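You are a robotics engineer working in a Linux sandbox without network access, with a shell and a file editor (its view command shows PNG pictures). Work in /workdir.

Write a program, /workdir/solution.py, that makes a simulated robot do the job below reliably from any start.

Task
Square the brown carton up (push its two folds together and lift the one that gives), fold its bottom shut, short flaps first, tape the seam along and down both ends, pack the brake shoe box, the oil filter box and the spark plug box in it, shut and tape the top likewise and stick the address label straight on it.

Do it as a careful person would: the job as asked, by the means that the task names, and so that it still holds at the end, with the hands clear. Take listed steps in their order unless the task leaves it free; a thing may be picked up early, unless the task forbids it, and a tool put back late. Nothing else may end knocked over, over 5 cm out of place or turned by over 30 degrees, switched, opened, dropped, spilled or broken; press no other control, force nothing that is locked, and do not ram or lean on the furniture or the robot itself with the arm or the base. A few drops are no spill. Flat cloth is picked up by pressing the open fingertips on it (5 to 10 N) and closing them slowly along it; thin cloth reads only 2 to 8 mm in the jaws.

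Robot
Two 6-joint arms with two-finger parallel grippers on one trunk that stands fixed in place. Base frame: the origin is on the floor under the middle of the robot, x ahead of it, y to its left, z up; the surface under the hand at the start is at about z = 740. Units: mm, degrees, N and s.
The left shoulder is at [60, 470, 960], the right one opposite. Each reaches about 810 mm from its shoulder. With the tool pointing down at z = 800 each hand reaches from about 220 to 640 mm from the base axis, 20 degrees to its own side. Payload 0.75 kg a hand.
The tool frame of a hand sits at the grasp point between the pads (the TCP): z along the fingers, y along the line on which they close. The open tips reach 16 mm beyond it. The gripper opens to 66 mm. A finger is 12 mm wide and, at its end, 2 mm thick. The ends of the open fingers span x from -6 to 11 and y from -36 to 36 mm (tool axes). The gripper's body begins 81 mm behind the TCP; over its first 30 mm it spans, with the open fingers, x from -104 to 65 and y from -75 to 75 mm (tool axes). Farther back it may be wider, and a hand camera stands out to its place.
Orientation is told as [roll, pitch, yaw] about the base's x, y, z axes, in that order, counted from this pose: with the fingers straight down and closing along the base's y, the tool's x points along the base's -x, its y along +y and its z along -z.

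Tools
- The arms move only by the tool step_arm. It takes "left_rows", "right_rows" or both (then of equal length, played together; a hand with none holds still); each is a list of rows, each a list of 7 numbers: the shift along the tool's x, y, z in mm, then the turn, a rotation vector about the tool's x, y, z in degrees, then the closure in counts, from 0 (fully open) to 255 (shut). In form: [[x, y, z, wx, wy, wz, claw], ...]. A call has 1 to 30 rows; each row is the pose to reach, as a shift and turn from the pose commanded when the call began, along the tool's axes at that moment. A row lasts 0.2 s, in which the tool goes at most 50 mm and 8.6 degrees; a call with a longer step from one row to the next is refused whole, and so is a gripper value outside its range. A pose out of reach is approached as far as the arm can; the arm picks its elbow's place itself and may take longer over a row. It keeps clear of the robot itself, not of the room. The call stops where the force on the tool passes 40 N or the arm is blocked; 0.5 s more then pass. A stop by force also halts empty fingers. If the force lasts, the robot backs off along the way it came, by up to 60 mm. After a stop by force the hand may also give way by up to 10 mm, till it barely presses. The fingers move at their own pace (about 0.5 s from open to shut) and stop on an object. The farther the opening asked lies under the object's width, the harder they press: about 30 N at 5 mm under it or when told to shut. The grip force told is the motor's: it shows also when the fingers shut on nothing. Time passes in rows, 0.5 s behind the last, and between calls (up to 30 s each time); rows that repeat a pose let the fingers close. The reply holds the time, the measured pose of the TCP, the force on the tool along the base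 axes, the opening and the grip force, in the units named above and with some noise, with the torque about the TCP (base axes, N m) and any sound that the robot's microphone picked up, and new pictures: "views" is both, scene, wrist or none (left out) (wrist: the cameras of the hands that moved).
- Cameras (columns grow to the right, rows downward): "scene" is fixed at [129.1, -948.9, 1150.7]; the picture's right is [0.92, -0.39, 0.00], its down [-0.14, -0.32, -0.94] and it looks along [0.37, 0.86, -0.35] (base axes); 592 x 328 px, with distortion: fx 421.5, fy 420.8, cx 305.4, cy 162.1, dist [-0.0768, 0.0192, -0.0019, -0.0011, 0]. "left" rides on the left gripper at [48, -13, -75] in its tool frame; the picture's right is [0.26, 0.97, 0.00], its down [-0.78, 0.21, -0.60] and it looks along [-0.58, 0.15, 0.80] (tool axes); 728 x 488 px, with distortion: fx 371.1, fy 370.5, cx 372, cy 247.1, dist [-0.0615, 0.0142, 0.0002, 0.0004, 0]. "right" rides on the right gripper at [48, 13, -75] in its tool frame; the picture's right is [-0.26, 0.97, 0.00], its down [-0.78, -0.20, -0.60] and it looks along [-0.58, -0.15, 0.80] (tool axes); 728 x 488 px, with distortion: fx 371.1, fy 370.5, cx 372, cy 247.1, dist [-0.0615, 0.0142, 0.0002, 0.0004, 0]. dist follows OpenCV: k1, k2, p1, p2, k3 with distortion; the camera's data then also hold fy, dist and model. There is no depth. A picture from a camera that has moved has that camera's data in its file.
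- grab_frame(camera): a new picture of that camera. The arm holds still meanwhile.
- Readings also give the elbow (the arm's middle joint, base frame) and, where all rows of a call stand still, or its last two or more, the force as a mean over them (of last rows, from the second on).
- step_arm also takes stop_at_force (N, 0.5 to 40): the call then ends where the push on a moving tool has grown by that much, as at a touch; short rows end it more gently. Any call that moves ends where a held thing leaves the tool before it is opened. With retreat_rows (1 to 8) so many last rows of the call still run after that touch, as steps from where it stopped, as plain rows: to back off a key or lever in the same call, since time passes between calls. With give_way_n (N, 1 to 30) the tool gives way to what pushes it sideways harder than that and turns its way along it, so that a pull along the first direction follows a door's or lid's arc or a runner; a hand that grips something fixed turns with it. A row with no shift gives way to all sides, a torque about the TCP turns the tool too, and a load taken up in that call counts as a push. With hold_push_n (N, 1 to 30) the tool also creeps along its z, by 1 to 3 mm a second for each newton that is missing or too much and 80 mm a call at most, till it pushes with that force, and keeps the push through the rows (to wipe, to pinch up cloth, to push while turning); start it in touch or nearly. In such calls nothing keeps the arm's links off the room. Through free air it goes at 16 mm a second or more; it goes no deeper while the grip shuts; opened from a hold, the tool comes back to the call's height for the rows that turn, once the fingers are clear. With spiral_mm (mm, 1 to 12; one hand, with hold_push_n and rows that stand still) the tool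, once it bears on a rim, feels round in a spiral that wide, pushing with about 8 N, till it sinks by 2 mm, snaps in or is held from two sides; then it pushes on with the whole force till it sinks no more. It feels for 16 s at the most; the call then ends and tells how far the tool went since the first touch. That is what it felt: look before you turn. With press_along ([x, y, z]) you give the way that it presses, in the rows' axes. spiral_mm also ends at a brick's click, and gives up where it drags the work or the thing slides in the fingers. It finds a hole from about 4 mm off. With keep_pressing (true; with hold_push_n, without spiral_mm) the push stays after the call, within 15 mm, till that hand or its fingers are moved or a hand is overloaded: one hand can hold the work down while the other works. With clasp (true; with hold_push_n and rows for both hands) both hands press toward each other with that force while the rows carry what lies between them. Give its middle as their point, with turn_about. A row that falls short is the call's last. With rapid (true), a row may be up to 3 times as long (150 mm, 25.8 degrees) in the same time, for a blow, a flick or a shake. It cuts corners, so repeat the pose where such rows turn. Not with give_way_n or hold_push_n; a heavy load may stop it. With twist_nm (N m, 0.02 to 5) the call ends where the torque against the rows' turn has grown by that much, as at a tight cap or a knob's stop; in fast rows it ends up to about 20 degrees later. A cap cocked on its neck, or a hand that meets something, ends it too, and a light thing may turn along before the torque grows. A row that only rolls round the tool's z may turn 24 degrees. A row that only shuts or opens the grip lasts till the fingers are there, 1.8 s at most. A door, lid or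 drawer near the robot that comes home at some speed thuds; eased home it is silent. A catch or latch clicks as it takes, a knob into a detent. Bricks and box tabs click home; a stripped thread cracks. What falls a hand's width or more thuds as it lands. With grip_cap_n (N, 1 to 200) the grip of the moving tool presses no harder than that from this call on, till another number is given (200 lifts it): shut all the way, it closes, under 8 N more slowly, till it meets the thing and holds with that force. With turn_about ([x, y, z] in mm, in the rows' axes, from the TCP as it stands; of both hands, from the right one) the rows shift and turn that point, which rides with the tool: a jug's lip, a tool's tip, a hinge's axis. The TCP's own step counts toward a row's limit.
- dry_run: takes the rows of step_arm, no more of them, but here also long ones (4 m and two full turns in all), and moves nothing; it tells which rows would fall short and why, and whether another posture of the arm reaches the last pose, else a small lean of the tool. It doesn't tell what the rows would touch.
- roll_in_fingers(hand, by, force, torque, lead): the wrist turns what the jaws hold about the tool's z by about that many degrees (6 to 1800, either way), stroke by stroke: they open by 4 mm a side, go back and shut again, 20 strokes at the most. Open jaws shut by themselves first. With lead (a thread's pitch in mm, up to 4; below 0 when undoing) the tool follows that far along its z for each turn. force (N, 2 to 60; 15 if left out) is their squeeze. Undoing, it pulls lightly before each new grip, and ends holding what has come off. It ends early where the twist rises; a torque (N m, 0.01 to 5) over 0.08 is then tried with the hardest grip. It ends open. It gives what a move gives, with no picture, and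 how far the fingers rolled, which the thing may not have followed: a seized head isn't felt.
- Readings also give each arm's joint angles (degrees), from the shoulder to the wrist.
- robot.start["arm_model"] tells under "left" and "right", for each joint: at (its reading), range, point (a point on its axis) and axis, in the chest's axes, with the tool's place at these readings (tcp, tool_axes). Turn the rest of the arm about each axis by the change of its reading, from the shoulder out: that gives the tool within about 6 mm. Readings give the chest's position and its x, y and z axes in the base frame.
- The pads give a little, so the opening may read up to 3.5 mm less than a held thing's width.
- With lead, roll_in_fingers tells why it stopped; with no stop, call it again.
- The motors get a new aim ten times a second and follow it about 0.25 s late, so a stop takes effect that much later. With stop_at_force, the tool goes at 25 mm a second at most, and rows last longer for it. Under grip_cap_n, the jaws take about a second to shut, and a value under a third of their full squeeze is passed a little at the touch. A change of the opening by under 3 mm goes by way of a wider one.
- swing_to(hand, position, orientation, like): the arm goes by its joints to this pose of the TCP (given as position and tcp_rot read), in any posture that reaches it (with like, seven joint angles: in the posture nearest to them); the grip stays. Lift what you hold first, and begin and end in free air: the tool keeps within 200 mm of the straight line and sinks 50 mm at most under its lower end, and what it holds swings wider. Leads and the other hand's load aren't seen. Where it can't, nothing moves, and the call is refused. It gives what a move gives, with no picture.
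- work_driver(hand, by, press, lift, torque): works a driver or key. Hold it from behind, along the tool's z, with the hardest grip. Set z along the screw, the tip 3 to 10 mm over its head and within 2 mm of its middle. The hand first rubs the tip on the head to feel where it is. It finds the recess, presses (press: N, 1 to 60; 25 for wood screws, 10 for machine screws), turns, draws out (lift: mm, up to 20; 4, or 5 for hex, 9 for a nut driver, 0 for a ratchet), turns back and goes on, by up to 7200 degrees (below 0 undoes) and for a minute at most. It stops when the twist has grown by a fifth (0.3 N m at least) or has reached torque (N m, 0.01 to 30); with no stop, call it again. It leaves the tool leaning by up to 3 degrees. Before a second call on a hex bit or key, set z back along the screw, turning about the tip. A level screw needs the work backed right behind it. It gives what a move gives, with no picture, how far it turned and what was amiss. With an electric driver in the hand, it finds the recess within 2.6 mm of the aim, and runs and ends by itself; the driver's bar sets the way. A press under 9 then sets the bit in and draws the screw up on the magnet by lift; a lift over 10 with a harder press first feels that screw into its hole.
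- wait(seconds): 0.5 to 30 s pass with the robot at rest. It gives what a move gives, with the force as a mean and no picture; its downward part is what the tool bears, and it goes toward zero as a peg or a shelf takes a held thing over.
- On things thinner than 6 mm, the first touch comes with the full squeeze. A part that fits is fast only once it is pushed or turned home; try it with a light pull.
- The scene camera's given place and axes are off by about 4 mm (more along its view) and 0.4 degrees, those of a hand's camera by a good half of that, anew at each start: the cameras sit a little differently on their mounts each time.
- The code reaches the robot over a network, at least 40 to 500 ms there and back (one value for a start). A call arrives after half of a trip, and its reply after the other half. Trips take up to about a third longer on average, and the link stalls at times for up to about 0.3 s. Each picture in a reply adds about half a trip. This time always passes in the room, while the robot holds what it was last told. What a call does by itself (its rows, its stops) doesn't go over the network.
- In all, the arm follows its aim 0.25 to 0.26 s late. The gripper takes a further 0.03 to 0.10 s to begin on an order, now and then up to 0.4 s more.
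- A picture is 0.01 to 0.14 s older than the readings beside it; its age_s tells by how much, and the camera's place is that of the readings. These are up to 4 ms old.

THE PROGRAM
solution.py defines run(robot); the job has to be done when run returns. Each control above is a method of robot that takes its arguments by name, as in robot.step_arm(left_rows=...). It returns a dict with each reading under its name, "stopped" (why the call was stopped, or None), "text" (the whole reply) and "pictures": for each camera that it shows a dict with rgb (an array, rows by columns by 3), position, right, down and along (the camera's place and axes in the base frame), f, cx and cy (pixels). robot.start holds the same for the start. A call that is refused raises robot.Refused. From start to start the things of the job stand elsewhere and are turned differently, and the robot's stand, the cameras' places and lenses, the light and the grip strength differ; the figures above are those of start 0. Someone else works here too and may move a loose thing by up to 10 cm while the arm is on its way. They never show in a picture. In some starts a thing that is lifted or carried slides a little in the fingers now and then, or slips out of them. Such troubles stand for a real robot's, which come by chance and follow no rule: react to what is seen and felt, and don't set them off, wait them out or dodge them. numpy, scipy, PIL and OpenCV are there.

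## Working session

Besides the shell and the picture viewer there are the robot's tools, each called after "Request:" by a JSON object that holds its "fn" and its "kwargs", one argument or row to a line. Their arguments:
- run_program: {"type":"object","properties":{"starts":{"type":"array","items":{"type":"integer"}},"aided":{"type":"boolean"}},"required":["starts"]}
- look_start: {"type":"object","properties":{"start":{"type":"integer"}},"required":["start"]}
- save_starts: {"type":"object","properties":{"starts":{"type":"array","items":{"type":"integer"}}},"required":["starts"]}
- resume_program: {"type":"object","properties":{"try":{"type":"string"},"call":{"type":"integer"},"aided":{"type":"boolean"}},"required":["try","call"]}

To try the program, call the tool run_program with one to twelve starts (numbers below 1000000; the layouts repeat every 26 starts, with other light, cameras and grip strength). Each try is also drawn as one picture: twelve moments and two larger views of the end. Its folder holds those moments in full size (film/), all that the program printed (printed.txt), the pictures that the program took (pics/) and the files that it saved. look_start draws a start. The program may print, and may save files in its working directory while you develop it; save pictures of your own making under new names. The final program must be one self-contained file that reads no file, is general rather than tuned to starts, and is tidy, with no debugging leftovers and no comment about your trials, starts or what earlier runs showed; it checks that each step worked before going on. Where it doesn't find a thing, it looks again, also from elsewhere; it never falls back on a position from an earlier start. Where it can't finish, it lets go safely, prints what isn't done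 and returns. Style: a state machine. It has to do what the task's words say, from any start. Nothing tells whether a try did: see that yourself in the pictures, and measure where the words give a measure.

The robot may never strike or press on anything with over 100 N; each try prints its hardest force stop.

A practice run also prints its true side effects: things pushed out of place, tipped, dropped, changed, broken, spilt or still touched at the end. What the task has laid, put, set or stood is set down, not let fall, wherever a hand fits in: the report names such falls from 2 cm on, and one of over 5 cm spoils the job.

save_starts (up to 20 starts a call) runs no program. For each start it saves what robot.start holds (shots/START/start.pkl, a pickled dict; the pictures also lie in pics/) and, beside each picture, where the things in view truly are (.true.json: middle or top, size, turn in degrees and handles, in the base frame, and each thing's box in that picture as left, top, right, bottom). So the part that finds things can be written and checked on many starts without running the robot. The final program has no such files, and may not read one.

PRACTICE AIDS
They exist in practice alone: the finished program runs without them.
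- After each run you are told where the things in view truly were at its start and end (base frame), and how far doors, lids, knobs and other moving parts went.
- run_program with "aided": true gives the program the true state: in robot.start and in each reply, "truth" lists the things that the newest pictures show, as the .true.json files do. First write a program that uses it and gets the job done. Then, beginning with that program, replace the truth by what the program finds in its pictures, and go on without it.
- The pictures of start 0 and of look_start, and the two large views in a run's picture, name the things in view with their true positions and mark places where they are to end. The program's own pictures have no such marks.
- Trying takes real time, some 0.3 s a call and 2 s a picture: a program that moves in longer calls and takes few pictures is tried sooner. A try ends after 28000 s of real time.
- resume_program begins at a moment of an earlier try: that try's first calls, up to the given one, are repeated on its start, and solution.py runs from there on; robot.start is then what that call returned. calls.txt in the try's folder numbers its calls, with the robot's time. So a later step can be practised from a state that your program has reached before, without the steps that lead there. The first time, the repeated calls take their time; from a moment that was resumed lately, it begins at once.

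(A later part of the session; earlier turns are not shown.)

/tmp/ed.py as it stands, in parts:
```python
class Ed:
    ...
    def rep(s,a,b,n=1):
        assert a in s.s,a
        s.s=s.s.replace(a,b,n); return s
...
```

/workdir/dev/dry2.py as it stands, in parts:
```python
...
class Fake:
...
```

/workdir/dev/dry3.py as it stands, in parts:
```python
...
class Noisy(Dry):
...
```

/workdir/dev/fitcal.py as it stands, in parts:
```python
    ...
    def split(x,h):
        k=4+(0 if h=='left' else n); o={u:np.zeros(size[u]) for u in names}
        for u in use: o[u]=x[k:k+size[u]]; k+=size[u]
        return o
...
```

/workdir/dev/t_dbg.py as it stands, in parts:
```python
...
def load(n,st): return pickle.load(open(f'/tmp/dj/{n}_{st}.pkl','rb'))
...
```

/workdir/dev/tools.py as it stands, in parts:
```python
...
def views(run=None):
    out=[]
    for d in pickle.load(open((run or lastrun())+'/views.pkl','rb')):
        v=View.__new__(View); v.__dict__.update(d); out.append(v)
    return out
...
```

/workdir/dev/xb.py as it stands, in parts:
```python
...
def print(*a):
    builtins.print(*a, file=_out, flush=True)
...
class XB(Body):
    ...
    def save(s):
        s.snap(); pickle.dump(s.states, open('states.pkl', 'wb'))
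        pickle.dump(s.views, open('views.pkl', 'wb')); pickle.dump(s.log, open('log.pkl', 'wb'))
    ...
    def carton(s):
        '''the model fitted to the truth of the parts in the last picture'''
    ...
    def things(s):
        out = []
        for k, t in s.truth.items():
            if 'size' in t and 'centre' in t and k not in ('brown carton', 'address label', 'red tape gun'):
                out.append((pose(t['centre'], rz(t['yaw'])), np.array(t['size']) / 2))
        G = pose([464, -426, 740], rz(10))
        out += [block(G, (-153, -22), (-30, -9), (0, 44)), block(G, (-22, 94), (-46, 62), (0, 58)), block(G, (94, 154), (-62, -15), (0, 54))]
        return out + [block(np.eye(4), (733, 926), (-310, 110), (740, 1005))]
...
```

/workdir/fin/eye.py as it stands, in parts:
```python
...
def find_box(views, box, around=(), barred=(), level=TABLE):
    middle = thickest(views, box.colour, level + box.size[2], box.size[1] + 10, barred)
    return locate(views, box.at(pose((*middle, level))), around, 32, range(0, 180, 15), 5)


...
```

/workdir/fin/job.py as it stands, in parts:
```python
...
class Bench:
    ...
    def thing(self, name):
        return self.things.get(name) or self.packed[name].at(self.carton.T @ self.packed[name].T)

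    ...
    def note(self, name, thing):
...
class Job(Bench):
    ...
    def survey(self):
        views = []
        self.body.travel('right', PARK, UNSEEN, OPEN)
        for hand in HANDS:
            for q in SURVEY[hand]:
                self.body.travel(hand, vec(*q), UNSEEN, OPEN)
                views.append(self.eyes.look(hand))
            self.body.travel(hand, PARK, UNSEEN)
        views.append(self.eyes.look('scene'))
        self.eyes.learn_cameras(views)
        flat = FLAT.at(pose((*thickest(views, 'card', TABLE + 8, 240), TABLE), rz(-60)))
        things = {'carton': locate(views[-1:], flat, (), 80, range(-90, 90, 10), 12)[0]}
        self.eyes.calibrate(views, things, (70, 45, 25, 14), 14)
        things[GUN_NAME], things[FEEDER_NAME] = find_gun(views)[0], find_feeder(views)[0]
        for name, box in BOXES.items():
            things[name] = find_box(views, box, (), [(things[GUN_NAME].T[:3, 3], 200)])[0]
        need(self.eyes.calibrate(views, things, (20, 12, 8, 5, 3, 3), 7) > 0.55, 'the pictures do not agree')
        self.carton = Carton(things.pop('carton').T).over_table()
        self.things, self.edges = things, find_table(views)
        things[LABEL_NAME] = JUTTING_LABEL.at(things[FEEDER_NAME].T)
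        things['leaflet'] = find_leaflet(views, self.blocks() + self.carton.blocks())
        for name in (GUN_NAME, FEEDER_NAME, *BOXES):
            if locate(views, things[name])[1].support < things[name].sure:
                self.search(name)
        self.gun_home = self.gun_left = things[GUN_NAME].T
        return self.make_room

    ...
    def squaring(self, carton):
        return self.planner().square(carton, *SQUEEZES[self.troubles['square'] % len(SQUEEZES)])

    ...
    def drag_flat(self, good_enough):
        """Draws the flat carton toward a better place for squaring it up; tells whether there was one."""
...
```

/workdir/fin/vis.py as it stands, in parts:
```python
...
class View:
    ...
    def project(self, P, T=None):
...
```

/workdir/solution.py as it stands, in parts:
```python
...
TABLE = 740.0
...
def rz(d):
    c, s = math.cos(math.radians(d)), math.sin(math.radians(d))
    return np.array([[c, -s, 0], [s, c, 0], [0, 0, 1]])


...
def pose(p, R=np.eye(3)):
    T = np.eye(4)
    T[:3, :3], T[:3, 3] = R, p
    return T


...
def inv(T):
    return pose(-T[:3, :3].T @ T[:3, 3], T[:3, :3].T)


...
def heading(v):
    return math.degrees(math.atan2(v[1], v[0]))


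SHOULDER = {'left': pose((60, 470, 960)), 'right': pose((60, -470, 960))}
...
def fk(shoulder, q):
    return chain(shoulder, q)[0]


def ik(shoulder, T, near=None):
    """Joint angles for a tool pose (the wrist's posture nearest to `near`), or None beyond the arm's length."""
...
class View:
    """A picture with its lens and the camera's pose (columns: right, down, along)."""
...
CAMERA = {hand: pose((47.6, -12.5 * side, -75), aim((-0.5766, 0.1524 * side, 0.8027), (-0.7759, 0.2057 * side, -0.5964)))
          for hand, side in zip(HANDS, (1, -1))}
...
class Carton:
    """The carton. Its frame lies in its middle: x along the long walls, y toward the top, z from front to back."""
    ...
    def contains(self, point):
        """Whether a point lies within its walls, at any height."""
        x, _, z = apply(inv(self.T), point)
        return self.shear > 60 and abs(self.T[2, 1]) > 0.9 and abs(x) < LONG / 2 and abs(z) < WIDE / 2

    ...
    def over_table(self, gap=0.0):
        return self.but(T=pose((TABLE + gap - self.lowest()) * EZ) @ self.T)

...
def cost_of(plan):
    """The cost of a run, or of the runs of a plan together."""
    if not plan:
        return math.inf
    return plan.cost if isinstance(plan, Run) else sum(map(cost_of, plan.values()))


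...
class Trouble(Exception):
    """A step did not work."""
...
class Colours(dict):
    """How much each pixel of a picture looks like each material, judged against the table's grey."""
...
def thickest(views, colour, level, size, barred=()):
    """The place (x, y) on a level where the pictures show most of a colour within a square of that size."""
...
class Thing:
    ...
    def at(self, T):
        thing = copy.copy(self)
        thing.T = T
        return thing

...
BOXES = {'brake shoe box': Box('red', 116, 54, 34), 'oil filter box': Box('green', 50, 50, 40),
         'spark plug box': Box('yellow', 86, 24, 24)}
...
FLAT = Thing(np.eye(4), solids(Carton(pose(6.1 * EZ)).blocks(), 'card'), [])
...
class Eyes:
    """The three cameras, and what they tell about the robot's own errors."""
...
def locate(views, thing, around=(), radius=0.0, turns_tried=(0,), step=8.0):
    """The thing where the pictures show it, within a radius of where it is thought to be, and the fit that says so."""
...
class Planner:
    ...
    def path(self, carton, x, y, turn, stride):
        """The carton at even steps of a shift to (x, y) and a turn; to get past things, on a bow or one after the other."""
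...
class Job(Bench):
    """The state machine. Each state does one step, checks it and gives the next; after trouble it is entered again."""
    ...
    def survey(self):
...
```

```bash
cd /workdir/dev; grep -n "def pack" -A52 ../fin/job.py | cut -d- -f2-; grep -n "def missing" -A60 ../fin/job.py | cut -d- -f2-; grep -n "def move_box" -A42 ../fin/job.py | cut -d- -f2-; grep -n "not to be seen" ../fin/*.py; sed -n 1,200p dry3.py | grep -n -E "^def |^class |argv" 
```

```text
703:    def packing(self):
        """The steps that packing takes: getting at the boxes that are still outside, and into the carton."""
        def fetch(name, carton):
            picks = self.planner(name, *self.packed).pick_box('left', self.thing(name), carton.folded(LONG_SIDES, TOP, -32))
            return next(picks, None)

        planner = self.planner(*self.packed)
        # The left hand packs alone unless that has led to trouble.
        hands = HANDS if any(self.troubles[state] for state in ('flip', 'spread', 'pack')) else ['left']
        fetches = [functools.partial(fetch, name) for name in BOXES if name not in self.packed]
        return [functools.partial(planner.reach_inside, hands), *fetches, planner.spread]

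    def flip(self):
        if self.carton.T[2, 1] < 0.9:
            self.tip_over(TOP, self.packing(), PACKING_SPOT, PACKING_YAWS)
        return self.spread

    def spread(self):
        self.arrange(self.packing(), PACKING_SPOT, PACKING_YAWS)
        plan = self.planner(*self.packed).spread(self.carton)
        self.approach(plan)
        self.body.play(plan, 1, 6, speed=6, hold=2)
        self.body.play(plan, 7, 9)
        self.carton = self.carton.folded(LONG_SIDES, TOP, -32)
        self.glance()
        need(max(self.carton.flaps[side, TOP] for side in LONG_SIDES) < -18, 'the long flaps have not stayed apart')
        return self.pack

    def places_for(self, name):
        return places_in(self.carton, name, self.thing(name), [self.thing(mate) for mate in self.packed if mate != name])

734:    def pack(self):
        for name in BOXES:
            box = self.thing(name)
            rim = apply(inv(seam(self.carton)), box.rim())
            if name not in self.packed or room_in_carton(rim, box.T[2, 3] + box.size[2])[1].min() < -4:
                self.arrange(self.packing()[:-1], PACKING_SPOT, PACKING_YAWS)
                # Where no room is left, a box that is already in is set better first.
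                movable = (mover for mover in (name, *self.packed) if len(self.places_for(mover)[0]))
                mover = need(next(movable, None), f'there is no room for the {name}')
                self.move_box(mover, *self.places_for(mover))
                return self.pack
        return self.fold_short

    def laying(self, carton, hand, grip):
        """The best way to lay the label, held so, on one half of the top: the plan and the place."""
        planner = self.planner(LABEL_NAME, *self.packed)
        places = [seam(carton) @ pose(0 * EX, rz(180 * (hand == 'right'))) @ pose((-20, side, 0)) for side in (-27, 27)]
        return min(((planner.lay_label(hand, place, grip, carton), place) for place in places), key=lambda pair: cost_of(pair[0]))

    def pinching(self, carton, label):
        """The best way to take the label so that it can be laid: the plan and the grip."""
        planner, best = self.planner(LABEL_NAME, *self.packed), (math.inf, None, None)
        for grip, hand in itertools.product(itertools.product((0, -15, 15, -30, 30), (1, -1)), HANDS):
            pinch = planner.pinch_label(hand, label, grip, carton)
            if cost_of(pinch) < best[0]:
                cost = pinch.cost + cost_of(self.laying(carton, hand, grip)[0])
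                best = min(best, (cost, {hand: pinch}, grip), key=lambda option: option[0])
        return best[1:]

    def see_label(self):
        """Where the label lies on its feeder, and its frame for a pinch that keeps the fingertips off the feeder."""
        around = solids(self.carton.blocks())
        for _ in range(2):
            feeder = self.things[FEEDER_NAME].T
            views = self.views_of(apply(feeder @ LABEL, (-30, 0, 0)), ['left'], (220, 280, 340), {'left': vec(-0.5, 0.3, 0.8)})
            label, fit = locate(views[:1], FLAT_LABEL.at(feeder @ LABEL), around, 28, range(-15, 16, 5), 4)
            if fit.support > 0.5:
                body, fit = locate(views[:1], FEEDER_BODY.at(feeder), around + label.shape())
                self.note(FEEDER_NAME, FEEDER.at(body.T if fit.support > body.sure else feeder))
                pushed_in = apply(inv(self.things[FEEDER_NAME].T @ LABEL), label.T[:3, 3])[0]
                return label, label.T @ pose(-np.clip(pushed_in - 8 + self.pinch_short, self.pinch_short, 12) * EX)
            self.search(FEEDER_NAME)
        raise Trouble('the label is not to be seen on its feeder')

    def take_label(self):
        if any(arm.holds for arm in self.arm.values()):
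            return self.stick_label
        label, pinched = self.see_label()
        if not self.pinching(self.carton, pinched)[0]:
            self.arrange([lambda k: self.pinching(k, pinched)[0]], TAPING_SPOT - (0, 40), (*PACKING_YAWS, -80))
            return self.take_label
        plan, self.label_grip = self.pinching(self.carton, pinched)
        self.approach(plan)
97:    def missing(self, views):
        """The names of the loose things that the pictures seem to show elsewhere."""
        def around(name):
            return solids(self.blocks(name, LABEL_NAME, 'leaflet', *self.packed) + self.carton.blocks())

        loose = [name for name in (GUN_NAME, FEEDER_NAME, *BOXES) if name in self.things]
        return [name for name in loose if strayed(views, self.things[name], around(name))]

    def look_after(self, names):
        """Looks at these things from close by; gives the names of those that someone has moved."""
        before = {name: self.things[name].T for name in names}
        for name in names:
            with contextlib.suppress(Trouble):
                self.search(name)
        moved = [name for name in names if apart(self.thing(name).T, before[name])[0] > 15]
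        if GUN_NAME in moved:
            self.gun_home = self.gun_left = self.things[GUN_NAME].T
        return moved

    def take_up(self, plan):
        """The idle hands make way, and the others go to the starts of their runs."""
        with contextlib.suppress(NoWay):
            self.park(but=need(plan, 'the arms find no way to do it'))
        self.begin(plan)

    def approach(self, plan):
        """Goes to the start of a plan, and sees that the carton and the other things are still where they were."""
        self.take_up(plan)
        views, around = [self.eyes.look('scene')], solids(self.blocks(*self.packed))
        _, here = fit_carton(views, self.carton, around)
        if here.support < 0.5:
            carton, there = fit_carton(views, self.carton, around, 130)
            if there.support > max(0.55, here.support + 0.2) and apart(carton.T, self.carton.T)[0] > 15:
                self.carton = carton
                raise Trouble('the carton has been moved')
        missing = self.missing(views)
        for name in self.look_after(missing):
            raise Trouble(f'the {name} has been moved')
        if missing:
            self.take_up(plan)

    def search(self, name):
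        """Looks for a thing on the table or in the carton, first where it was."""
        thing, around = self.thing(name), solids(self.blocks(name) + self.carton.blocks())
        for target in (thing.T[:3, 3], self.carton.T[:3, 3], vec(380, 250 if name in BOXES else -500, TABLE)):
            views = self.views_of(target, sides={hand: side + EZ for hand, side in GLANCE_FROM.items()})
            if name in BOXES:
                barred = [(self.things[GUN_NAME].T[:3, 3], 200)]
                tries = [find_box(views, box, around, barred) for box in (BOXES[name], *BOXES[name].tumbled())]
            else:
                tries = [locate(views, thing, around, 130, range(-40, 41, 10))]
            found, fit = max(tries, key=lambda pair: pair[1].count * pair[1].support)
            if fit.support > thing.sure and fit.count > 20:
                return self.note(name, found)
        raise Trouble(f'the {name} is not to be seen')

    def note(self, name, thing):
        self.things.pop(name, None)
        self.packed.pop(name, None)
        if name in BOXES and self.carton.contains(thing.T[:3, 3]):
            self.packed[name] = thing.at(inv(self.carton.T) @ raised(thing.T, max(TABLE + FLOOR - thing.T[2, 3], 0)))
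315:    def move_box(self, name, places, costs):
        """Takes a box from above and sets it down at one of these places, or on the way there."""
        hand, pick, put = self.shifting(name, places, costs)
        pick.widths[0] = OPEN
        arm, (over, at, up) = self.arm[hand], self.close_in(name, hand, pick)
        self.body.move({hand: blend(at, over, 0.4)}, widths={hand: pick.widths[1]})
        self.body.settle(hand)
        self.body.move({hand: at}, speed=5)
        box = self.thing(name)
        need(abs(self.body.grip(hand, SHUT) - box.size[1]) < 7, f'the fingers have missed the {name}')
        held = box.at(inv(pick.grip))
        arm.holds, arm.held, arm.load = name, held.blocks(), (0.1, 10 * EZ)
        try:
            self.body.move({hand: up})
            self.begin({hand: put})
            need(arm.width > box.size[1] - 7, f'the {name} has slipped out of the fingers')
            self.body.move({hand: put.poses[1]})
            self.body.settle(hand)
            self.body.move({hand: put.poses[2]}, speed=5)
        except Trouble:
            if arm.width > box.size[1] - 7:
                self.body.move({hand: raised(arm.goal, 20)})
                self.body.travel(hand, pick.q[2], self.blocks() + self.carton.blocks())
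                self.body.move({hand: [up, raised(at, 2)]})
            raise
        landed = put.poses[2] @ held.T
        level = landed[2, 3] - 3 if landed[2, 3] > TABLE + 20 else TABLE
        self.note(name, box.at(pose((*landed[:2, 3], level), rz(heading(landed[:3, 0])))))
        arm.empty()
        self.body.grip(hand, put.widths[2])
        self.body.move({hand: put.poses[0]})
        self.body.grip(hand, OPEN)
        if self.sight(name, hand) is None:
            self.search(name)

    def set_aside(self):
        """Boxes that lie where the carton or the hands will be are moved away."""
        zones = [(TAPING_SPOT, 175), (PACKING_SPOT, 185)]
        if self.carton.shear < 60:
            zones += [(apply(self.carton.T, (-235, 0, 0))[:2], 105), (SQUARING_SPOT + (0, 235), 105)]

        def freedom(points):
            return np.min([np.linalg.norm(points[..., :2] - middle, axis=-1) - radius for middle, radius in zones], 0)
../fin/job.py:95:        raise Trouble('the carton is not to be seen')
../fin/job.py:151:        raise Trouble(f'the {name} is not to be seen')
../fin/job.py:776:        raise Trouble('the label is not to be seen on its feeder')
../fin/job.py:836:        need(fit.support > 0.5, 'the label is not to be seen flat on the carton')
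4:class Noisy(Dry):
32:def one(n):
43:    with Pool(int(os.environ.get("NP",2))) as p: p.map(one,[int(a) for a in sys.argv[1:] if a[0]!='-'],1)
```

```bash
cd /workdir/dev; cat > t_sv.py <<'EOF'
import sys,json,glob,os,pickle,time
from PIL import Image
exec(open(os.environ.get('SOL','/workdir/solution.py')).read())
np.set_printoptions(suppress=True,precision=1,linewidth=200)
run=sys.argv[1]; files=sorted(f for f in glob.glob(f'/workdir/runs/{run}/pics/*.png') if not os.path.basename(f).startswith('000'))
class Rb:
    class Refused(Exception): pass
    start=pickle.load(open(sorted(glob.glob('/workdir/shots/*/start.pkl'))[0],'rb'))
    def grab_frame(s,camera):
        f=files.pop(0); assert camera in f,(camera,f)
        d=json.load(open(f[:-3]+'json')); d['rgb']=np.array(Image.open(f).convert('RGB'))
        if camera!='scene':
            a=J.arm[camera]; a.q_read=ik(SHOULDER[camera],View(camera,d).told@inv(CAMERA[camera]),a.q)
        return {'pictures':{camera:d}}
J=Job(Rb())
def travel(h,q,*a):
    a=J.arm[h]; a.q=np.array(q,float); a.goal=fk(a.shoulder,a.q); a.width=66
J.body.travel=travel
def search(n): print('  search',n)
J.search=search
_c=Eyes.calibrate
def cal(s,views,things,*a):
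    r=_c(s,views,things,*a); print(run,'cal',round(r,3),{n[:5]:(*t.T[:2,3].round().astype(int).tolist(),round(heading(t.T[:3,0]))) for n,t in things.items()},flush=True)
    if len(things)>1:
        print('   own',{n[:5]:round(locate(views,t)[1].support,2) for n,t in things.items()}); print('   err L',s.errors[:17],'\n   err R',s.errors[17:34],'S',s.errors[34:],flush=True)
    return r
Eyes.calibrate=cal
for i in range(int(sys.argv[2])):
    t=time.time()
    try: J.survey(); print('OK',round(time.time()-t)); break
    except Trouble as e: print('TROUBLE',e,round(time.time()-t)); J.troubles['survey']+=1
EOF
(timeout 70 python3 t_sv.py 068_start271 1 > a.log 2>&1 & timeout 70 python3 t_sv.py 068_start261 1 > b.log 2>&1 & python3 - <<'EOF'
import glob
from PIL import Image
fs=sorted(glob.glob('/workdir/runs/068_start271/pics/*.png'))[3:18]
W=Image.new('RGB',(364*5,244*3))
for i,f in enumerate(fs): W.paste(Image.open(f).convert('RGB').resize((364,244)),(i%5*364,i//5*244))
W.save('/workdir/view/a.png')
EOF
wait); cat a.log b.log | tail -24; grep -n "^def thickest" -A22 ../fin/*.py | cut -d- -f3-; grep -n "^def find_box" -A22 ../fin/*.py | cut -d- -f3-
```

```text
068_start271 cal 0.032 {'carto': (364, -91, -147)}
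068_start271 cal 0.174 {'carto': (368, -97, -145), 'tape ': (464, -416, 12), 'label': (376, 201, -89), 'brake': (366, 205, -1), 'oil f': (437, 350, 153), 'spark': (333, 149, -5)}
   own {'carto': 0.04, 'tape ': 0.64, 'label': 0.12, 'brake': 0.25, 'oil f': 0.49, 'spark': 0.3}
   err L [-0.7 -0.2  2.2 -0.8 -0.6 -0.9  0.  -0.   0.   0.1  0.1  0.1  1.4 -1.7 -0.1 -0.1 -0.1] 
   err R [ 2.8  1.1  0.1 -3.6 -0.3 -2.8  0.1  0.  -0.1 -0.2  0.3  0.2 -0.3  1.6  0.9 -0.6 -0.3] S [-0.8  1.4  2.5 -0.2 -0.1 -0. ]
TROUBLE the pictures do not agree 38
068_start261 cal 0.055 {'carto': (437, -322, -142)}
068_start261 cal 0.284 {'carto': (441, -321, -142), 'tape ': (514, -663, 18), 'label': (594, -28, -95), 'brake': (480, 33, 107), 'oil f': (583, 179, 101), 'spark': (400, -70, 8)}
   own {'carto': 0.06, 'tape ': 0.77, 'label': 0.49, 'brake': 0.55, 'oil f': 0.66, 'spark': 0.7}
   err L [-0.8  0.6 -0.6  1.8 -1.3  0.2  0.1 -0.  -0.   0.3  0.2  0.1 -0.5  4.7  0.9  0.2 -0.1] 
   err R [ 0.  -1.3  1.8  0.5 -0.7  0.1 -0.2  0.2  0.  -0.3  0.1  0.2  0.2 -4.6  0.1 -0.1  0.6] S [-0.1 -0.1  0.2  0.  -0.   0. ]
TROUBLE the pictures do not agree 37
../fin/per.py:237:def thickest(views, colour, level, size, barred=()):
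    """The place (x, y) on a level where the pictures show most of a colour within a square of that size."""
    grid = np.stack(np.meshgrid(np.arange(100, 900, 4.0), np.arange(-850, 650, 4.0), [level], indexing='ij'), -1)[:, :, 0]
    seen, total = 1.0, 0.0
    for view in views:
        px, ray = view.project(grid), unit_rows(grid - view.T[:3, 3])
        weight = sample(view.free, px) * (ray @ view.T[:3, 2] > 0.3) * ray[..., 2] ** 2
        seen, total = seen + 3 * weight, total + weight * sample(view.colours[colour], px)
    share = cv2.blur(total / seen, (round(size / 4),) * 2)
    for point, radius in barred:
        share[np.linalg.norm(grid[..., :2] - point[:2], axis=-1) < radius] = 0
    return grid.reshape(-1, 3)[share.argmax(), :2]
../fin/eye.py:109:def find_box(views, box, around=(), barred=(), level=TABLE):
    middle = thickest(views, box.colour, level + box.size[2], box.size[1] + 10, barred)
    return locate(views, box.at(pose((*middle, level))), around, 32, range(0, 180, 15), 5)


def find_gun(views):
    roll = thickest(views, 'tape', TABLE + 53, 100)
    tries = [locate(views, GUN.at(pose((*roll, TABLE), rz(yaw)) @ pose((-40, -8, 0))), (), 60, (-20, -10, 0, 10, 20))
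             for yaw in (0, 45, -45)]
    return max(tries, key=lambda found: found[1].count)


def find_feeder(views):
    middles = itertools.product((480, 620), (-60, 80, 220))
    tries = [locate(views, FEEDER.at(pose((*middle, TABLE), rz(-90))), (), 100, range(-40, 41, 10)) for middle in middles]
    return max(tries, key=lambda found: found[1].count * found[1].support)


def find_line(views, middles, yaws, reach, judge, blocks=()):
    """The straight line on the table, as a frame with x across it, whose two sides `judge` likes best; and its score."""
    along, best = np.linspace(-reach, reach, 26), (None, -np.inf)
    for yaw in yaws:
        line, score = middles[:, None] + along[:, None] * rz(yaw)[:, 1], 0.0
```

View /workdir/view/a.png

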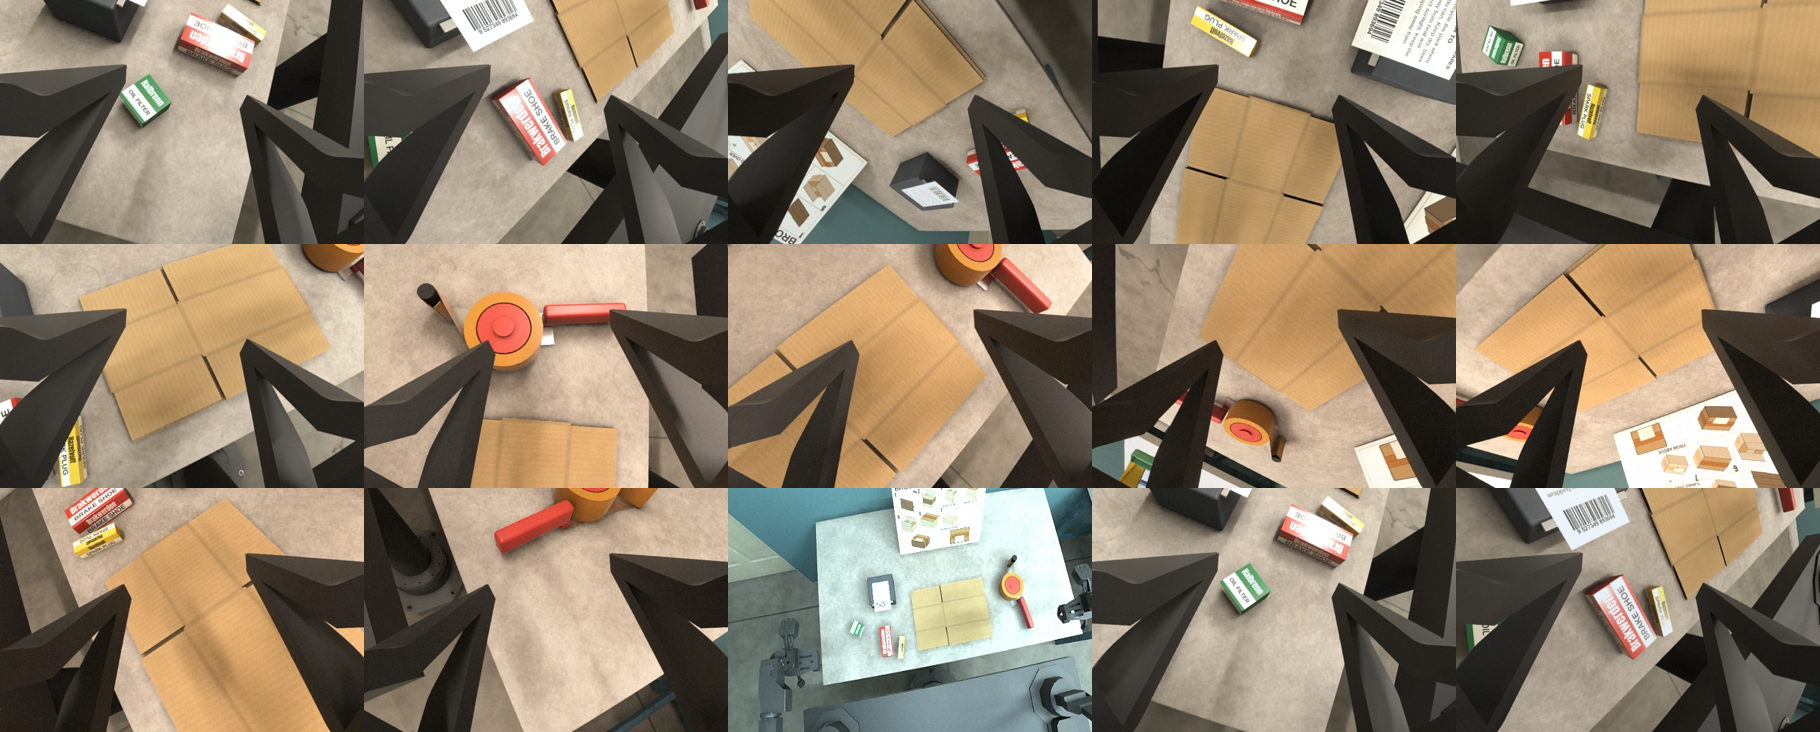

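```bash
cd /workdir/dev; grep -n "^class Colours" -A62 ../fin/vis.py | cut -d- -f2-; sed -n '/^def locate/,/^def find_box/p' ../fin/eye.py; cat > t_col.py <<'EOF'
import sys,json,glob,os
from PIL import Image
exec(open('/workdir/solution.py').read())
np.set_printoptions(suppress=True,precision=2,linewidth=200)
tiles=[]
for run,c in (('068_start271',(440,-100)),('068_start261',(471,-323)),('068_start262',(340,-200)),('067_start266',(490,-150)),('068_start274',(350,-100))):
    f=sorted(glob.glob(f'/workdir/runs/{run}/pics/*scene.png'))[1]
    d=json.load(open(f[:-3]+'json')); d['rgb']=np.array(Image.open(f).convert('RGB'))
    v=View('scene',d); v.T=v.told; C=Colours(v.rgb,None)
    px=v.project(np.array([[c[0]+a,c[1]+b,748.] for a in range(-80,81,20) for b in range(-80,81,20)])).round().astype(int)
    print(run,'grey',np.array(C.grey),'rgb',np.median(v.rgb[px[:,1],px[:,0]],0),'card',np.mean(C['card'][px[:,1],px[:,0]]).round(2),'whole',C['card'].mean().round(3))
    tiles.append(np.vstack([cv2.resize(v.rgb,(400,230)),cv2.resize((np.dstack([C['card']]*3)*255).astype(np.uint8),(400,230))]))
Image.fromarray(np.hstack(tiles)).save('/workdir/view/a.png')
EOF
python3 t_col.py
```

```text
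def locate(views, thing, around=(), radius=0.0, turns_tried=(0,), step=8.0):
    """The thing where the pictures show it, within a radius of where it is thought to be, and the fit that says so."""
    def shapes(start):
        return lambda x: start.at(shifted(start.T, x)).shape()

    if radius:
        thing = thing.at(shifted(thing.T, hunt(views, shapes(thing), radius, turns_tried, around, step)))
    fit = Fit(views, shapes(thing), [20, 20, 10], around, spacing=4.0)
    return thing.at(shifted(thing.T, fit.x)), fit


def strayed(views, thing, around):
    """The thing at its new place, if the pictures show its old one bare and it close by."""
    fit = Fit(views, lambda x: thing.at(shifted(thing.T, x)).shape(), [20, 20, 10], around, (5, 3), 4.0)
    if fit.expected < 12 or fit.support > 0.2:
        return None
    found, fit = locate(views, thing, around, 125, range(-30, 31, 10), 6)
    return found if fit.support > 0.65 and fit.count > 11 and apart(found.T, thing.T)[0] > 20 else None


def find_box(views, box, around=(), barred=(), level=TABLE):
068_start271 grey [0.07 0.11] rgb [221. 215. 160.] card 0.0 whole 0.003
068_start261 grey [0.07 0.12] rgb [18. 17. 13.] card 0.0 whole 0.004
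068_start262 grey [0.06 0.12] rgb [193. 155. 103.] card 1.0 whole 0.052
067_start266 grey [0.05 0.1 ] rgb [167. 136.  92.] card 1.0 whole 0.048
068_start274 grey [0.13 0.13] rgb [158. 118.  78.] card 1.0 whole 0.07
```

View /workdir/view/a.png

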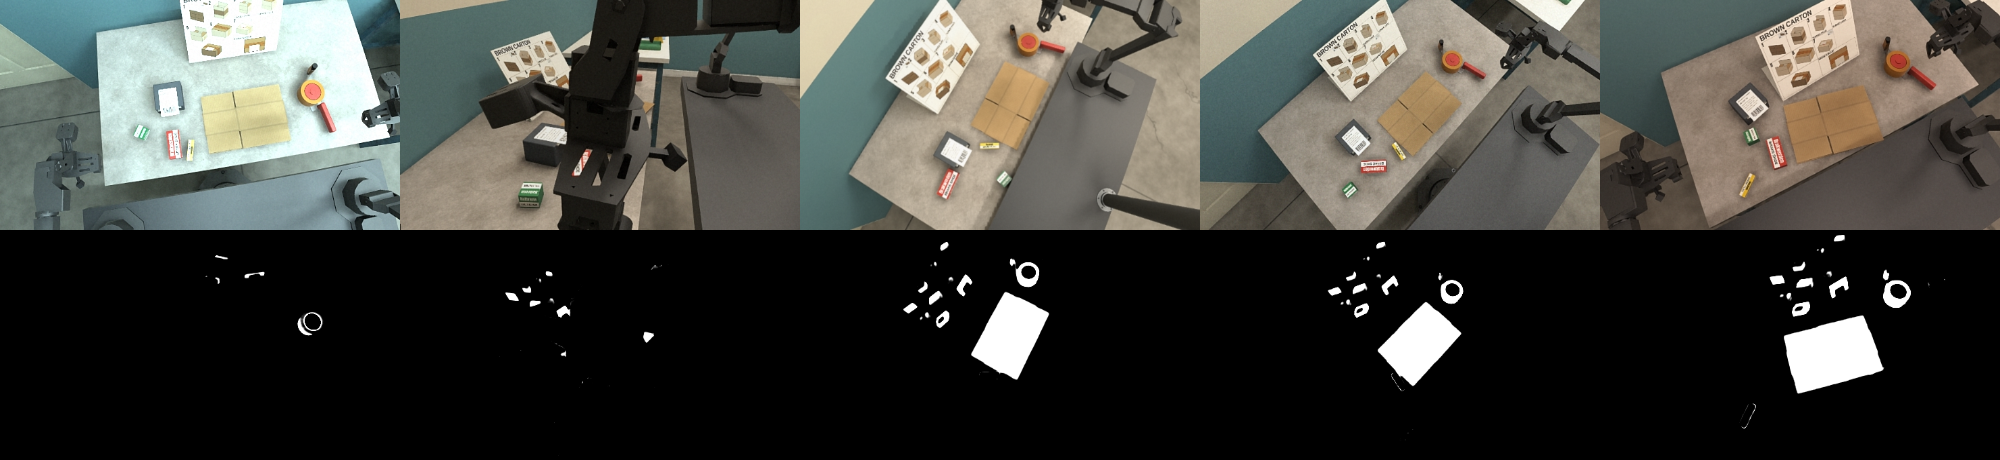

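```bash
cd /workdir/dev; grep -h -A58 "^class Colours" ../fin/*.py; grep -h -A30 "^def hunt" ../fin/*.py; python3 - <<'EOF'
import glob,numpy as np
from PIL import Image
a=np.array(Image.open(sorted(glob.glob('/workdir/runs/068_start271/pics/*scene.png'))[1]).convert('RGB')).astype(float)
h,w,_=a.shape; print(a.shape,[np.median(a[int(y*h)-5:int(y*h)+5,int(x*w)-5:int(x*w)+5].reshape(-1,3),0) for x,y in((.35,.25),(.35,.72),(.88,.5),(.6,.92),(.45,.3))])
EOF
```

```text
class Colours(dict):
    """How much each pixel of a picture looks like each material, judged against the table's grey."""

    HUES = {'card': (58, 17, 0.16), 'tape': (59, 13, 0.5), 'red': (4, 24, 0.22),
            'yellow': (85, 11, 0.32), 'green': (152, 24, 0.16)}

    def __init__(self, rgb, grey=None):
        self.smooth = cv2.GaussianBlur(rgb.astype(np.float32), (0, 0), 0.9)
        log = np.log(self.smooth + 6)
        a, b = log[..., 0] - log[..., 1], log[..., 1] - log[..., 2]
        light = self.smooth.max(-1)
        table = (light > 90) & (light < 225) & (np.abs(a - 0.06) < 0.1) & (np.abs(b - 0.1) < 0.12)
        self.share = table.mean()
        self.grey = np.median([a[table], b[table]], axis=1) if self.share > 0.01 else vec(0.07, 0.11)
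        self.light = light / (np.percentile(light[table], 60) if self.share > 0.01 else 160)
        grey = self.grey if grey is None else grey
        self.strength, self.hue = cv2.cartToPolar(a - float(grey[0]), b - float(grey[1]), angleInDegrees=True)

    def __missing__(self, name):
        if '+' in name:
            image = np.max([self[part] for part in name.split('+')], 0)
        elif name == 'white':
            image = ramp(self.light, 1.1, 1.25) * ramp(self.strength, 0.2, 0.12)
        elif name == 'paper':
            image = ramp(self.light, 0.6, 0.8) * ramp(self.strength, 0.27, 0.17)
        elif name == 'dark':
            image = ramp(self.light, 0.68, 0.52) * ramp(self.strength, 0.42, 0.32)
        else:
            hue, spread, least = self.HUES[name]
            image = (ramp(np.abs(wrap(self.hue - hue)), spread + 5, spread - 2) * ramp(self.light, 0.14, 0.24)
                     * ramp(self.strength, 0.75 * least, 1.25 * least))
        self[name] = image.astype(np.float32)
        return self[name]


def sample(image, px):
    """The image's values at pixels given as an array of rows by columns by 2."""
    px = px.astype(np.float32)
    return cv2.remap(image, px[..., 0], px[..., 1], cv2.INTER_LINEAR)


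class Solid:
    """The convex solid that these corners span."""

    def __init__(self, corners):
        hull = ConvexHull(corners)
        planes, face = np.unique(hull.equations.round(6), axis=0, return_inverse=True)
        edges = np.array([(*np.delete(triangle, k), face[i], face[j]) for i, triangle in enumerate(hull.simplices)
                          for k, j in enumerate(hull.neighbors[i]) if face[i] < face[j]])
        self.normals, self.levels = planes[:, :3], -planes[:, 3]
        self.starts, self.ends, self.faces = hull.points[edges[:, 0]], hull.points[edges[:, 1]], edges[:, 2:]

    def entry(self, T, eye, rays):
        """How far along each ray it is met; infinite where it is missed."""
        height = self.levels - self.normals @ apply(inv(T), eye)
        rate = rays @ T[:3, :3] @ self.normals.T + 1e-12
        at = height / rate
        first, last = np.where(rate < 0, at, 0).max(1), np.where(rate > 0, at, np.inf).min(1)
        return np.where(first < last, first, np.inf)
def hunt(views, build, radius, turns_tried, around=(), step=8.0):
    """The shift and turn at which a shape's outline agrees best with the colours in the pictures."""
    axis = np.arange(-(radius // step), radius // step + 1) * step
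    shifts = np.array([(x, y, 0) for x in axis for y in axis if math.hypot(x, y) <= radius + step / 2])
    best = (-np.inf, np.zeros(3))
    for turn in turns_tried:
        shape, score = build(vec(0, 0, turn)), np.zeros(len(shifts))
        for view in views:
            part, _, world, out = outline(view, shape, list(around), 2 * step)
            for colour in {shape[i][2] for i in part}:
                mine = np.array([shape[i][2] == colour for i in part])
                inner, outer = (view.project(world[mine] + side * step * unit_rows(out[mine]) + shifts[:, None])
                                for side in (-0.8, 0.8))
                like, free = view.colours[colour], view.free
                score += ((sample(like, inner) - sample(like, outer)) * sample(free, outer)).sum(1)
        if score.max() > best[0]:
            best = (score.max(), vec(*shifts[score.argmax(), :2], turn))
    return best[1]


def thickest(views, colour, level, size, barred=()):
    """The place (x, y) on a level where the pictures show most of a colour within a square of that size."""
    grid = np.stack(np.meshgrid(np.arange(100, 900, 4.0), np.arange(-850, 650, 4.0), [level], indexing='ij'), -1)[:, :, 0]
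    seen, total = 1.0, 0.0
    for view in views:
        px, ray = view.project(grid), unit_rows(grid - view.T[:3, 3])
        weight = sample(view.free, px) * (ray @ view.T[:3, 2] > 0.3) * ray[..., 2] ** 2
        seen, total = seen + 3 * weight, total + weight * sample(view.colours[colour], px)
    share = cv2.blur(total / seen, (round(size / 4),) * 2)
    for point, radius in barred:
        share[np.linalg.norm(grid[..., :2] - point[:2], axis=-1) < radius] = 0
(328, 592, 3) [array([201.5, 227. , 221. ]), array([224. , 251. , 246.5]), array([230., 254., 250.]), array([130., 154., 160.]), array([208., 233., 226.])]
```

```bash
cd /workdir/dev; sed -n 1,45p dry3.py | cut -c1-260; grep -n "class Dry" -A22 dry*.py | cut -c1-240 | head -40; grep -n "def sight" -A22 ../fin/job.py | cut -d- -f2-; grep -n "def contains" -A6 ../fin/obj.py;  grep -h -A6 "^BOXES" ../fin/obj.py
```

```text
# noisy dry run with the real run loop: dry3.py starts (layout = n % 26, seed = n)
exec(open('/workdir/dev/dry2.py').read().split("if __name__")[0])
import io,contextlib as cl
class Noisy(Dry):
    def survey(s):
        for a in s.arm.values():
            a.offset=np.clip(s.rng.normal(0,1,6),-1.8,1.8)*vec(.9,.5,.4,2.7,1.4,1.9); a.adopt()
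        r=super().survey(); d=pose((*s.rng.normal(0,2.5,2),0))
        s.carton=s.carton.but(d@s.carton.T); s.things={n:t.at(d@t.T) for n,t in s.things.items()}; s.gun_left=s.gun_home=s.things[GUN_NAME].T
        s.hang=s.rng.uniform(67,84); return r
    def glance(s,*a,**k):
        if not any(a.press.any() for a in s.arm.values()): s.carton=s.carton.but(shifted(s.carton.T,s.rng.normal(0,1,3)*(3,3,1.2)))
        return super().glance(*a,**k)
    def see_gun(s,doubt=(5,)):
        if doubt[0]==8 and s.hold[3]==75: s.hold[3]=s.hang
        else: s.hold[3]=min(s.hold[3]+s.rng.uniform(0,1),90)
        return super().see_gun()
    def leave_gun(s):
        super().leave_gun(); s.things[GUN_NAME]=GUN.at(shifted(s.gun_home,s.rng.normal(0,1,3)*(7,4,1))); s.gun_left=s.things[GUN_NAME].T
    def enter(s,state):
        if state.__name__==s.when:
            s.when=None; name=list(BOXES)[s.rng.integers(3)]
            for _ in range(30):
                b=s.things[name].at(shifted(s.things[name].T,(*s.rng.uniform(-70,70,2),s.rng.uniform(-20,20))))
                if s.on_table(b.rim()).min()>10 and distances(b.rim(),s.blocks(name)+s.carton.blocks()+[ROBOT_STAND],50,-1e9).min()>20:
                    s.things[name]=b; s.line+=f' MOVED{name[0]}{b.T[:2,3].round()}'; raise Trouble('moved')
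        return super().enter(state)
    def fails(s,state,why):
        tb=traceback.extract_tb(why.__traceback__) if isinstance(why,Exception) else []
        if str(why)!='moved': s.line+=f'\n      !{state.__name__}: {why!r:.90} '+'>'.join(f'{f.name}:{f.lineno}' for f in tb[3:] if f.name!='need')+'\n     '
        pickle.dump(s,open(f'/tmp/dj/{s.seed}_fail.pkl','wb')); s.troubles[state.__name__]+=1
def one(n):
    R=Fake(n%26); J=R.job=Noisy(R); J.n=n%26; J.seed=n; J.rng=np.random.default_rng(n); J.line=''; t=time.time()
    J.when=[None,None,'square','stand','flip','spread'][J.rng.integers(6)]
    out=io.StringIO()
    with cl.redirect_stdout(out): J.run(J.survey)
    line=J.line.replace(' survey make_ro',' ').replace(' make_ro','').replace(' check_t','').replace(' fold_sh fold_lo tape',' F').replace(' turn tape','').replace(' stick_l press_l finish','')
    import re; line=re.sub(r'<-?\d+,-?\d+,\d+>','',line)
    print(n,f'({n%26})','OK' if not J.undone() else 'FAILED',f'sim {R.t:.0f} cpu {time.time()-t:.0f}',line,flush=True)
PATIENCE=4
if __name__=='__main__':
    from multiprocessing import Pool
    with Pool(int(os.environ.get("NP",2))) as p: p.map(one,[int(a) for a in sys.argv[1:] if a[0]!='-'],1)
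dry2.py:42:class Dry(Job):
dry2.py-43-    between=who=None
dry2.py-44-    def survey(s):
dry2.py-45-        p=f'/workdir/dev/truth/seen{s.n}.pkl'
dry2.py-46-        if os.path.exists(p):
dry2.py-47-            K,T,s.edges=pickle.load(open(p,'rb')); M={GUN_NAME:GUN,'label feeder':FEEDER,LABEL_NAME:JUTTING_LABEL,'leaflet':LEAFLET,**BOXES}
dry2.py-48-            s.carton=Carton(K); s.things={n:M[n].at(T[n]) for n in T}; s.gun_left=s.gun_home=T[GUN_NAME]
dry2.py-49-            for h in HANDS: s.body.travel(h,PARK,UNSEEN,OPEN)
dry2.py-50-            return s.make_room
dry2.py-51-        T=layout(s.n); P=lambda t,off=0:pose([*t['centre'][:2],740],rz(t['yaw']))@pose([off,0,0])
dry2.py-52-        s.carton=Carton(P(T['brown carton'],75)).over_table(); F=P(T['label feeder'])
dry2.py-53-        s.things={GUN_NAME:GUN.at(P(T['red tape gun'])),'label feeder':FEEDER.at(F),LABEL_NAME:JUTTING_LABEL.at(F),**{b:BOXES[b].at(P(T[b])) for b in BOXES}}
dry2.py-54-        if 'leaflet' in T: s.things['leaflet']=LEAFLET.at(P(T['leaflet'])@pose((0,-96,0),rz(90)))
dry2.py-55-        s.gun_left=s.gun_home=s.things[GUN_NAME].T; a,b=T.get('edges',(max(190,F[0,3]-320),F[1,3]+330))
dry2.py-56-        s.edges=[pose((a,0,740),rz(180)),pose((0,b,740),rz(90))]
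dry2.py-57-        for h in HANDS: s.body.travel(h,PARK,UNSEEN,OPEN)
dry2.py-58-        return s.make_room
dry2.py-59-    def feel_table(s,plan): pass
dry2.py-60-    sp=0
dry2.py-61-    def span(s): s.sp-=12; return s.sp
dry2.py-62-    def close_in(s,name,hand,run):
dry2.py-63-        r=super().close_in(name,hand,run); s.between,s.who=(22 if name==GUN_NAME else BOXES[name].size[1]),hand
dry2.py-64-        if name in BOXES: s.line+=f'({name[0]}{hand[0]})'
163:    def sight(self, name, hand):
        """The hand's camera tells where exactly a thing is; gives the shift from where it was thought to be, or None."""
        before = self.thing(name)
        thing, fit = locate([self.eyes.look(hand)], before, solids(self.blocks(name) + self.carton.blocks()))
        if fit.support < thing.sure or fit.count < 15:
            return None
        self.note(name, thing)
        return thing.T @ inv(before.T)

    def close_in(self, name, hand, run):
        """Goes to the start of a run that takes hold of a thing, and gives its poses for where the thing proves to be."""
        self.begin({hand: need(run, f'the {name} is out of reach')})
        shift = self.sight(name, hand)
        if shift is None:
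            self.search(name)
            raise Trouble(f'the {name} has been moved')
        return shift @ np.array(run.poses)

    def spots(self, carton, near, yaws):
        """Places where the carton would stand clear, with what speaks against each, the best first."""
        blocks, found = self.blocks(*self.packed), []
        for dx, dy, yaw in itertools.product(range(-80, 81, 20), range(-140, 101, 20), yaws):
            there = carton.moved(*(near + (dx, dy)), carton.yaw + wrap(yaw - carton.yaw, 180))
BOXES = {'brake shoe box': Box('red', 116, 54, 34), 'oil filter box': Box('green', 50, 50, 40),
         'spark plug box': Box('yellow', 86, 24, 24)}

# The tape gun lies on its side: x toward its nose, z up. It runs along -y when its nose is down.
ROLLER, HANDLE_MIDDLE = vec(141, -51, 29), vec(-89.4, -16.3, 29)
GUN = Thing(np.eye(4),
            [(np.eye(4), drum(36.5, 10.2, 54.3, 6.3, 54), 'tape'), (np.eye(4), drum(36.5, 10.2, 35.4, 6.3, 55.5), 'red'),
```

```bash
cd /workdir/dev; cp -r ../fin ../fin_bak_0340; F=$(basename $(grep -l "^class Colours" ../fin/*.py)); cat > e72.py <<EOF
from ed import *
with Ed('$F') as e:
    e.rep("""        table = (light > 90) & (light < 225) & (np.abs(a - 0.06) < 0.1) & (np.abs(b - 0.1) < 0.12)
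""", """        table = (light > 90) & (light < 225) & (np.abs(a - 0.06) < 0.1) & (np.abs(b - 0.1) < 0.12)
        strong_cast = table.mean() < 0.01 if grey is None else abs(grey[0] - 0.06) > 0.1 or abs(grey[1] - 0.1) > 0.12
        if strong_cast:
            table = (light > 90) & (light < 250) & (np.abs(a - 0.06) < 0.26) & (np.abs(b - 0.1) < 0.2)
""")
with Ed('eye.py') as e:
    e.rep("""def find_gun(views):""", '''def find_flat(views):
    """The flat carton, from the last picture alone if that shows it well."""
    flat = FLAT.at(pose((*thickest(views, 'card', TABLE + 8, 240), TABLE), rz(-60)))
    found, fit = locate(views[-1:], flat, (), 80, range(-90, 90, 10), 12)
    return found if fit.support > 0.4 and fit.count > 25 else locate(views, flat, (), 110, range(-90, 90, 10), 14)[0]


def find_gun(views):''')
with Ed('job.py') as e:
    e.rep("""        flat = FLAT.at(pose((*thickest(views, 'card', TABLE + 8, 240), TABLE), rz(-60)))
        things = {'carton': locate(views[-1:], flat, (), 80, range(-90, 90, 10), 12)[0]}
""", """        things = {'carton': find_flat(views)}
""")
    e.rep("""                return self.note(name, found)
        raise Trouble(f'the {name} is not to be seen')""", """                return self.note(name, found)
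            # A box may also lie on one that is in the carton.
            for mate in [self.thing(mate) for mate in self.packed if mate != name and name in BOXES]:
                found, fit = find_box(views, BOXES[name], around, barred, mate.T[2, 3] + mate.size[2])
                if fit.support > thing.sure and fit.count > 20 and self.carton.contains(found.T[:3, 3]):
                    return self.note(name, found)
        raise Trouble(f'the {name} is not to be seen')""")
EOF
python3 e72.py; cp /workdir/solution.py keep.py; ./build.sh; cp /workdir/solution.py cand.py; cat > t_261.py <<'EOF'
exec(open('/workdir/dev/dry3.py').read().split("PATIENCE=4")[0])
R=Fake(1); J=R.job=Noisy(R); J.n=1; J.seed=1; J.rng=np.random.default_rng(1); J.line=''; J.when=None
J.survey(); print('start',J.carton.T[:2,3].round(),round(J.carton.yaw),[e[:2,3].round() for e in J.edges])
J.things['brake shoe box']=BOXES['brake shoe box'].at(pose((390,265,740))); J.things['spark plug box']=BOXES['spark plug box'].at(pose((547,290,740)))
J.carton=Carton(pose((387,-253,740),rz(-106))@pose((75,0,0))).over_table()
t=time.time(); p=J.squaring(J.carton); print('here',J.carton.T[:2,3].round(),cost_of(p), p and np.linalg.norm(p['right'].pushes[3]),round(time.time()-t),flush=True)
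try:
    for g in (30,45,60,90):
        if not J.drag_flat(g): break
        print('   drag ->', J.carton.T[:2,3].round(), round(J.carton.yaw),cost_of(J.squaring(J.carton)),flush=True)
except Trouble: print(traceback.format_exc()[-500:])
print(round(time.time()-t))
EOF
sed -i 's/^    r=_c(s,views,things,\*a);/    print("grey",s.grey["scene"].round(2)*100); r=_c(s,views,things,*a);/' t_sv.py
(timeout 80 python3 t_sv.py 068_start271 1 > a.log 2>&1 & timeout 80 python3 t_sv.py 068_start261 1 > b.log 2>&1 & timeout 70 python3 t_261.py > c.log 2>&1; wait); grep -v "err " a.log b.log -h | tail -20; cat c.log; cp keep.py /workdir/solution.py
```

```text
grey [-12.   3.]
068_start271 cal 0.956 {'carto': (441, -101, -90)}
grey [-12.   3.]
068_start271 cal 0.842 {'carto': (441, -99, -90), 'tape ': (466, -425, 10), 'label': (572, 221, -90), 'brake': (375, 226, 0), 'oil f': (446, 361, 148), 'spark': (342, 160, 167)}
   own {'carto': 0.97, 'tape ': 0.79, 'label': 0.4, 'brake': 0.94, 'oil f': 0.93, 'spark': 0.72}
OK 47
grey [ 7. 12.]
068_start261 cal 0.912 {'carto': (473, -320, -109)}
grey [ 7. 12.]
068_start261 cal 0.842 {'carto': (472, -321, -109), 'tape ': (516, -662, 18), 'label': (612, -22, -96), 'brake': (486, 42, 107), 'oil f': (581, 184, 100), 'spark': (405, -62, 8)}
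   own {'carto': 0.92, 'tape ': 0.74, 'label': 0.63, 'brake': 0.94, 'oil f': 0.95, 'spark': 0.9}
OK 48
start [ 472. -321.] -109 [array([304., -50.]), array([450., 350.])]
here [ 366. -325.] 127.83147163051427 20.54439043127377 1
   drag -> [ 407. -290.] -93 36.8678189894545
17
```

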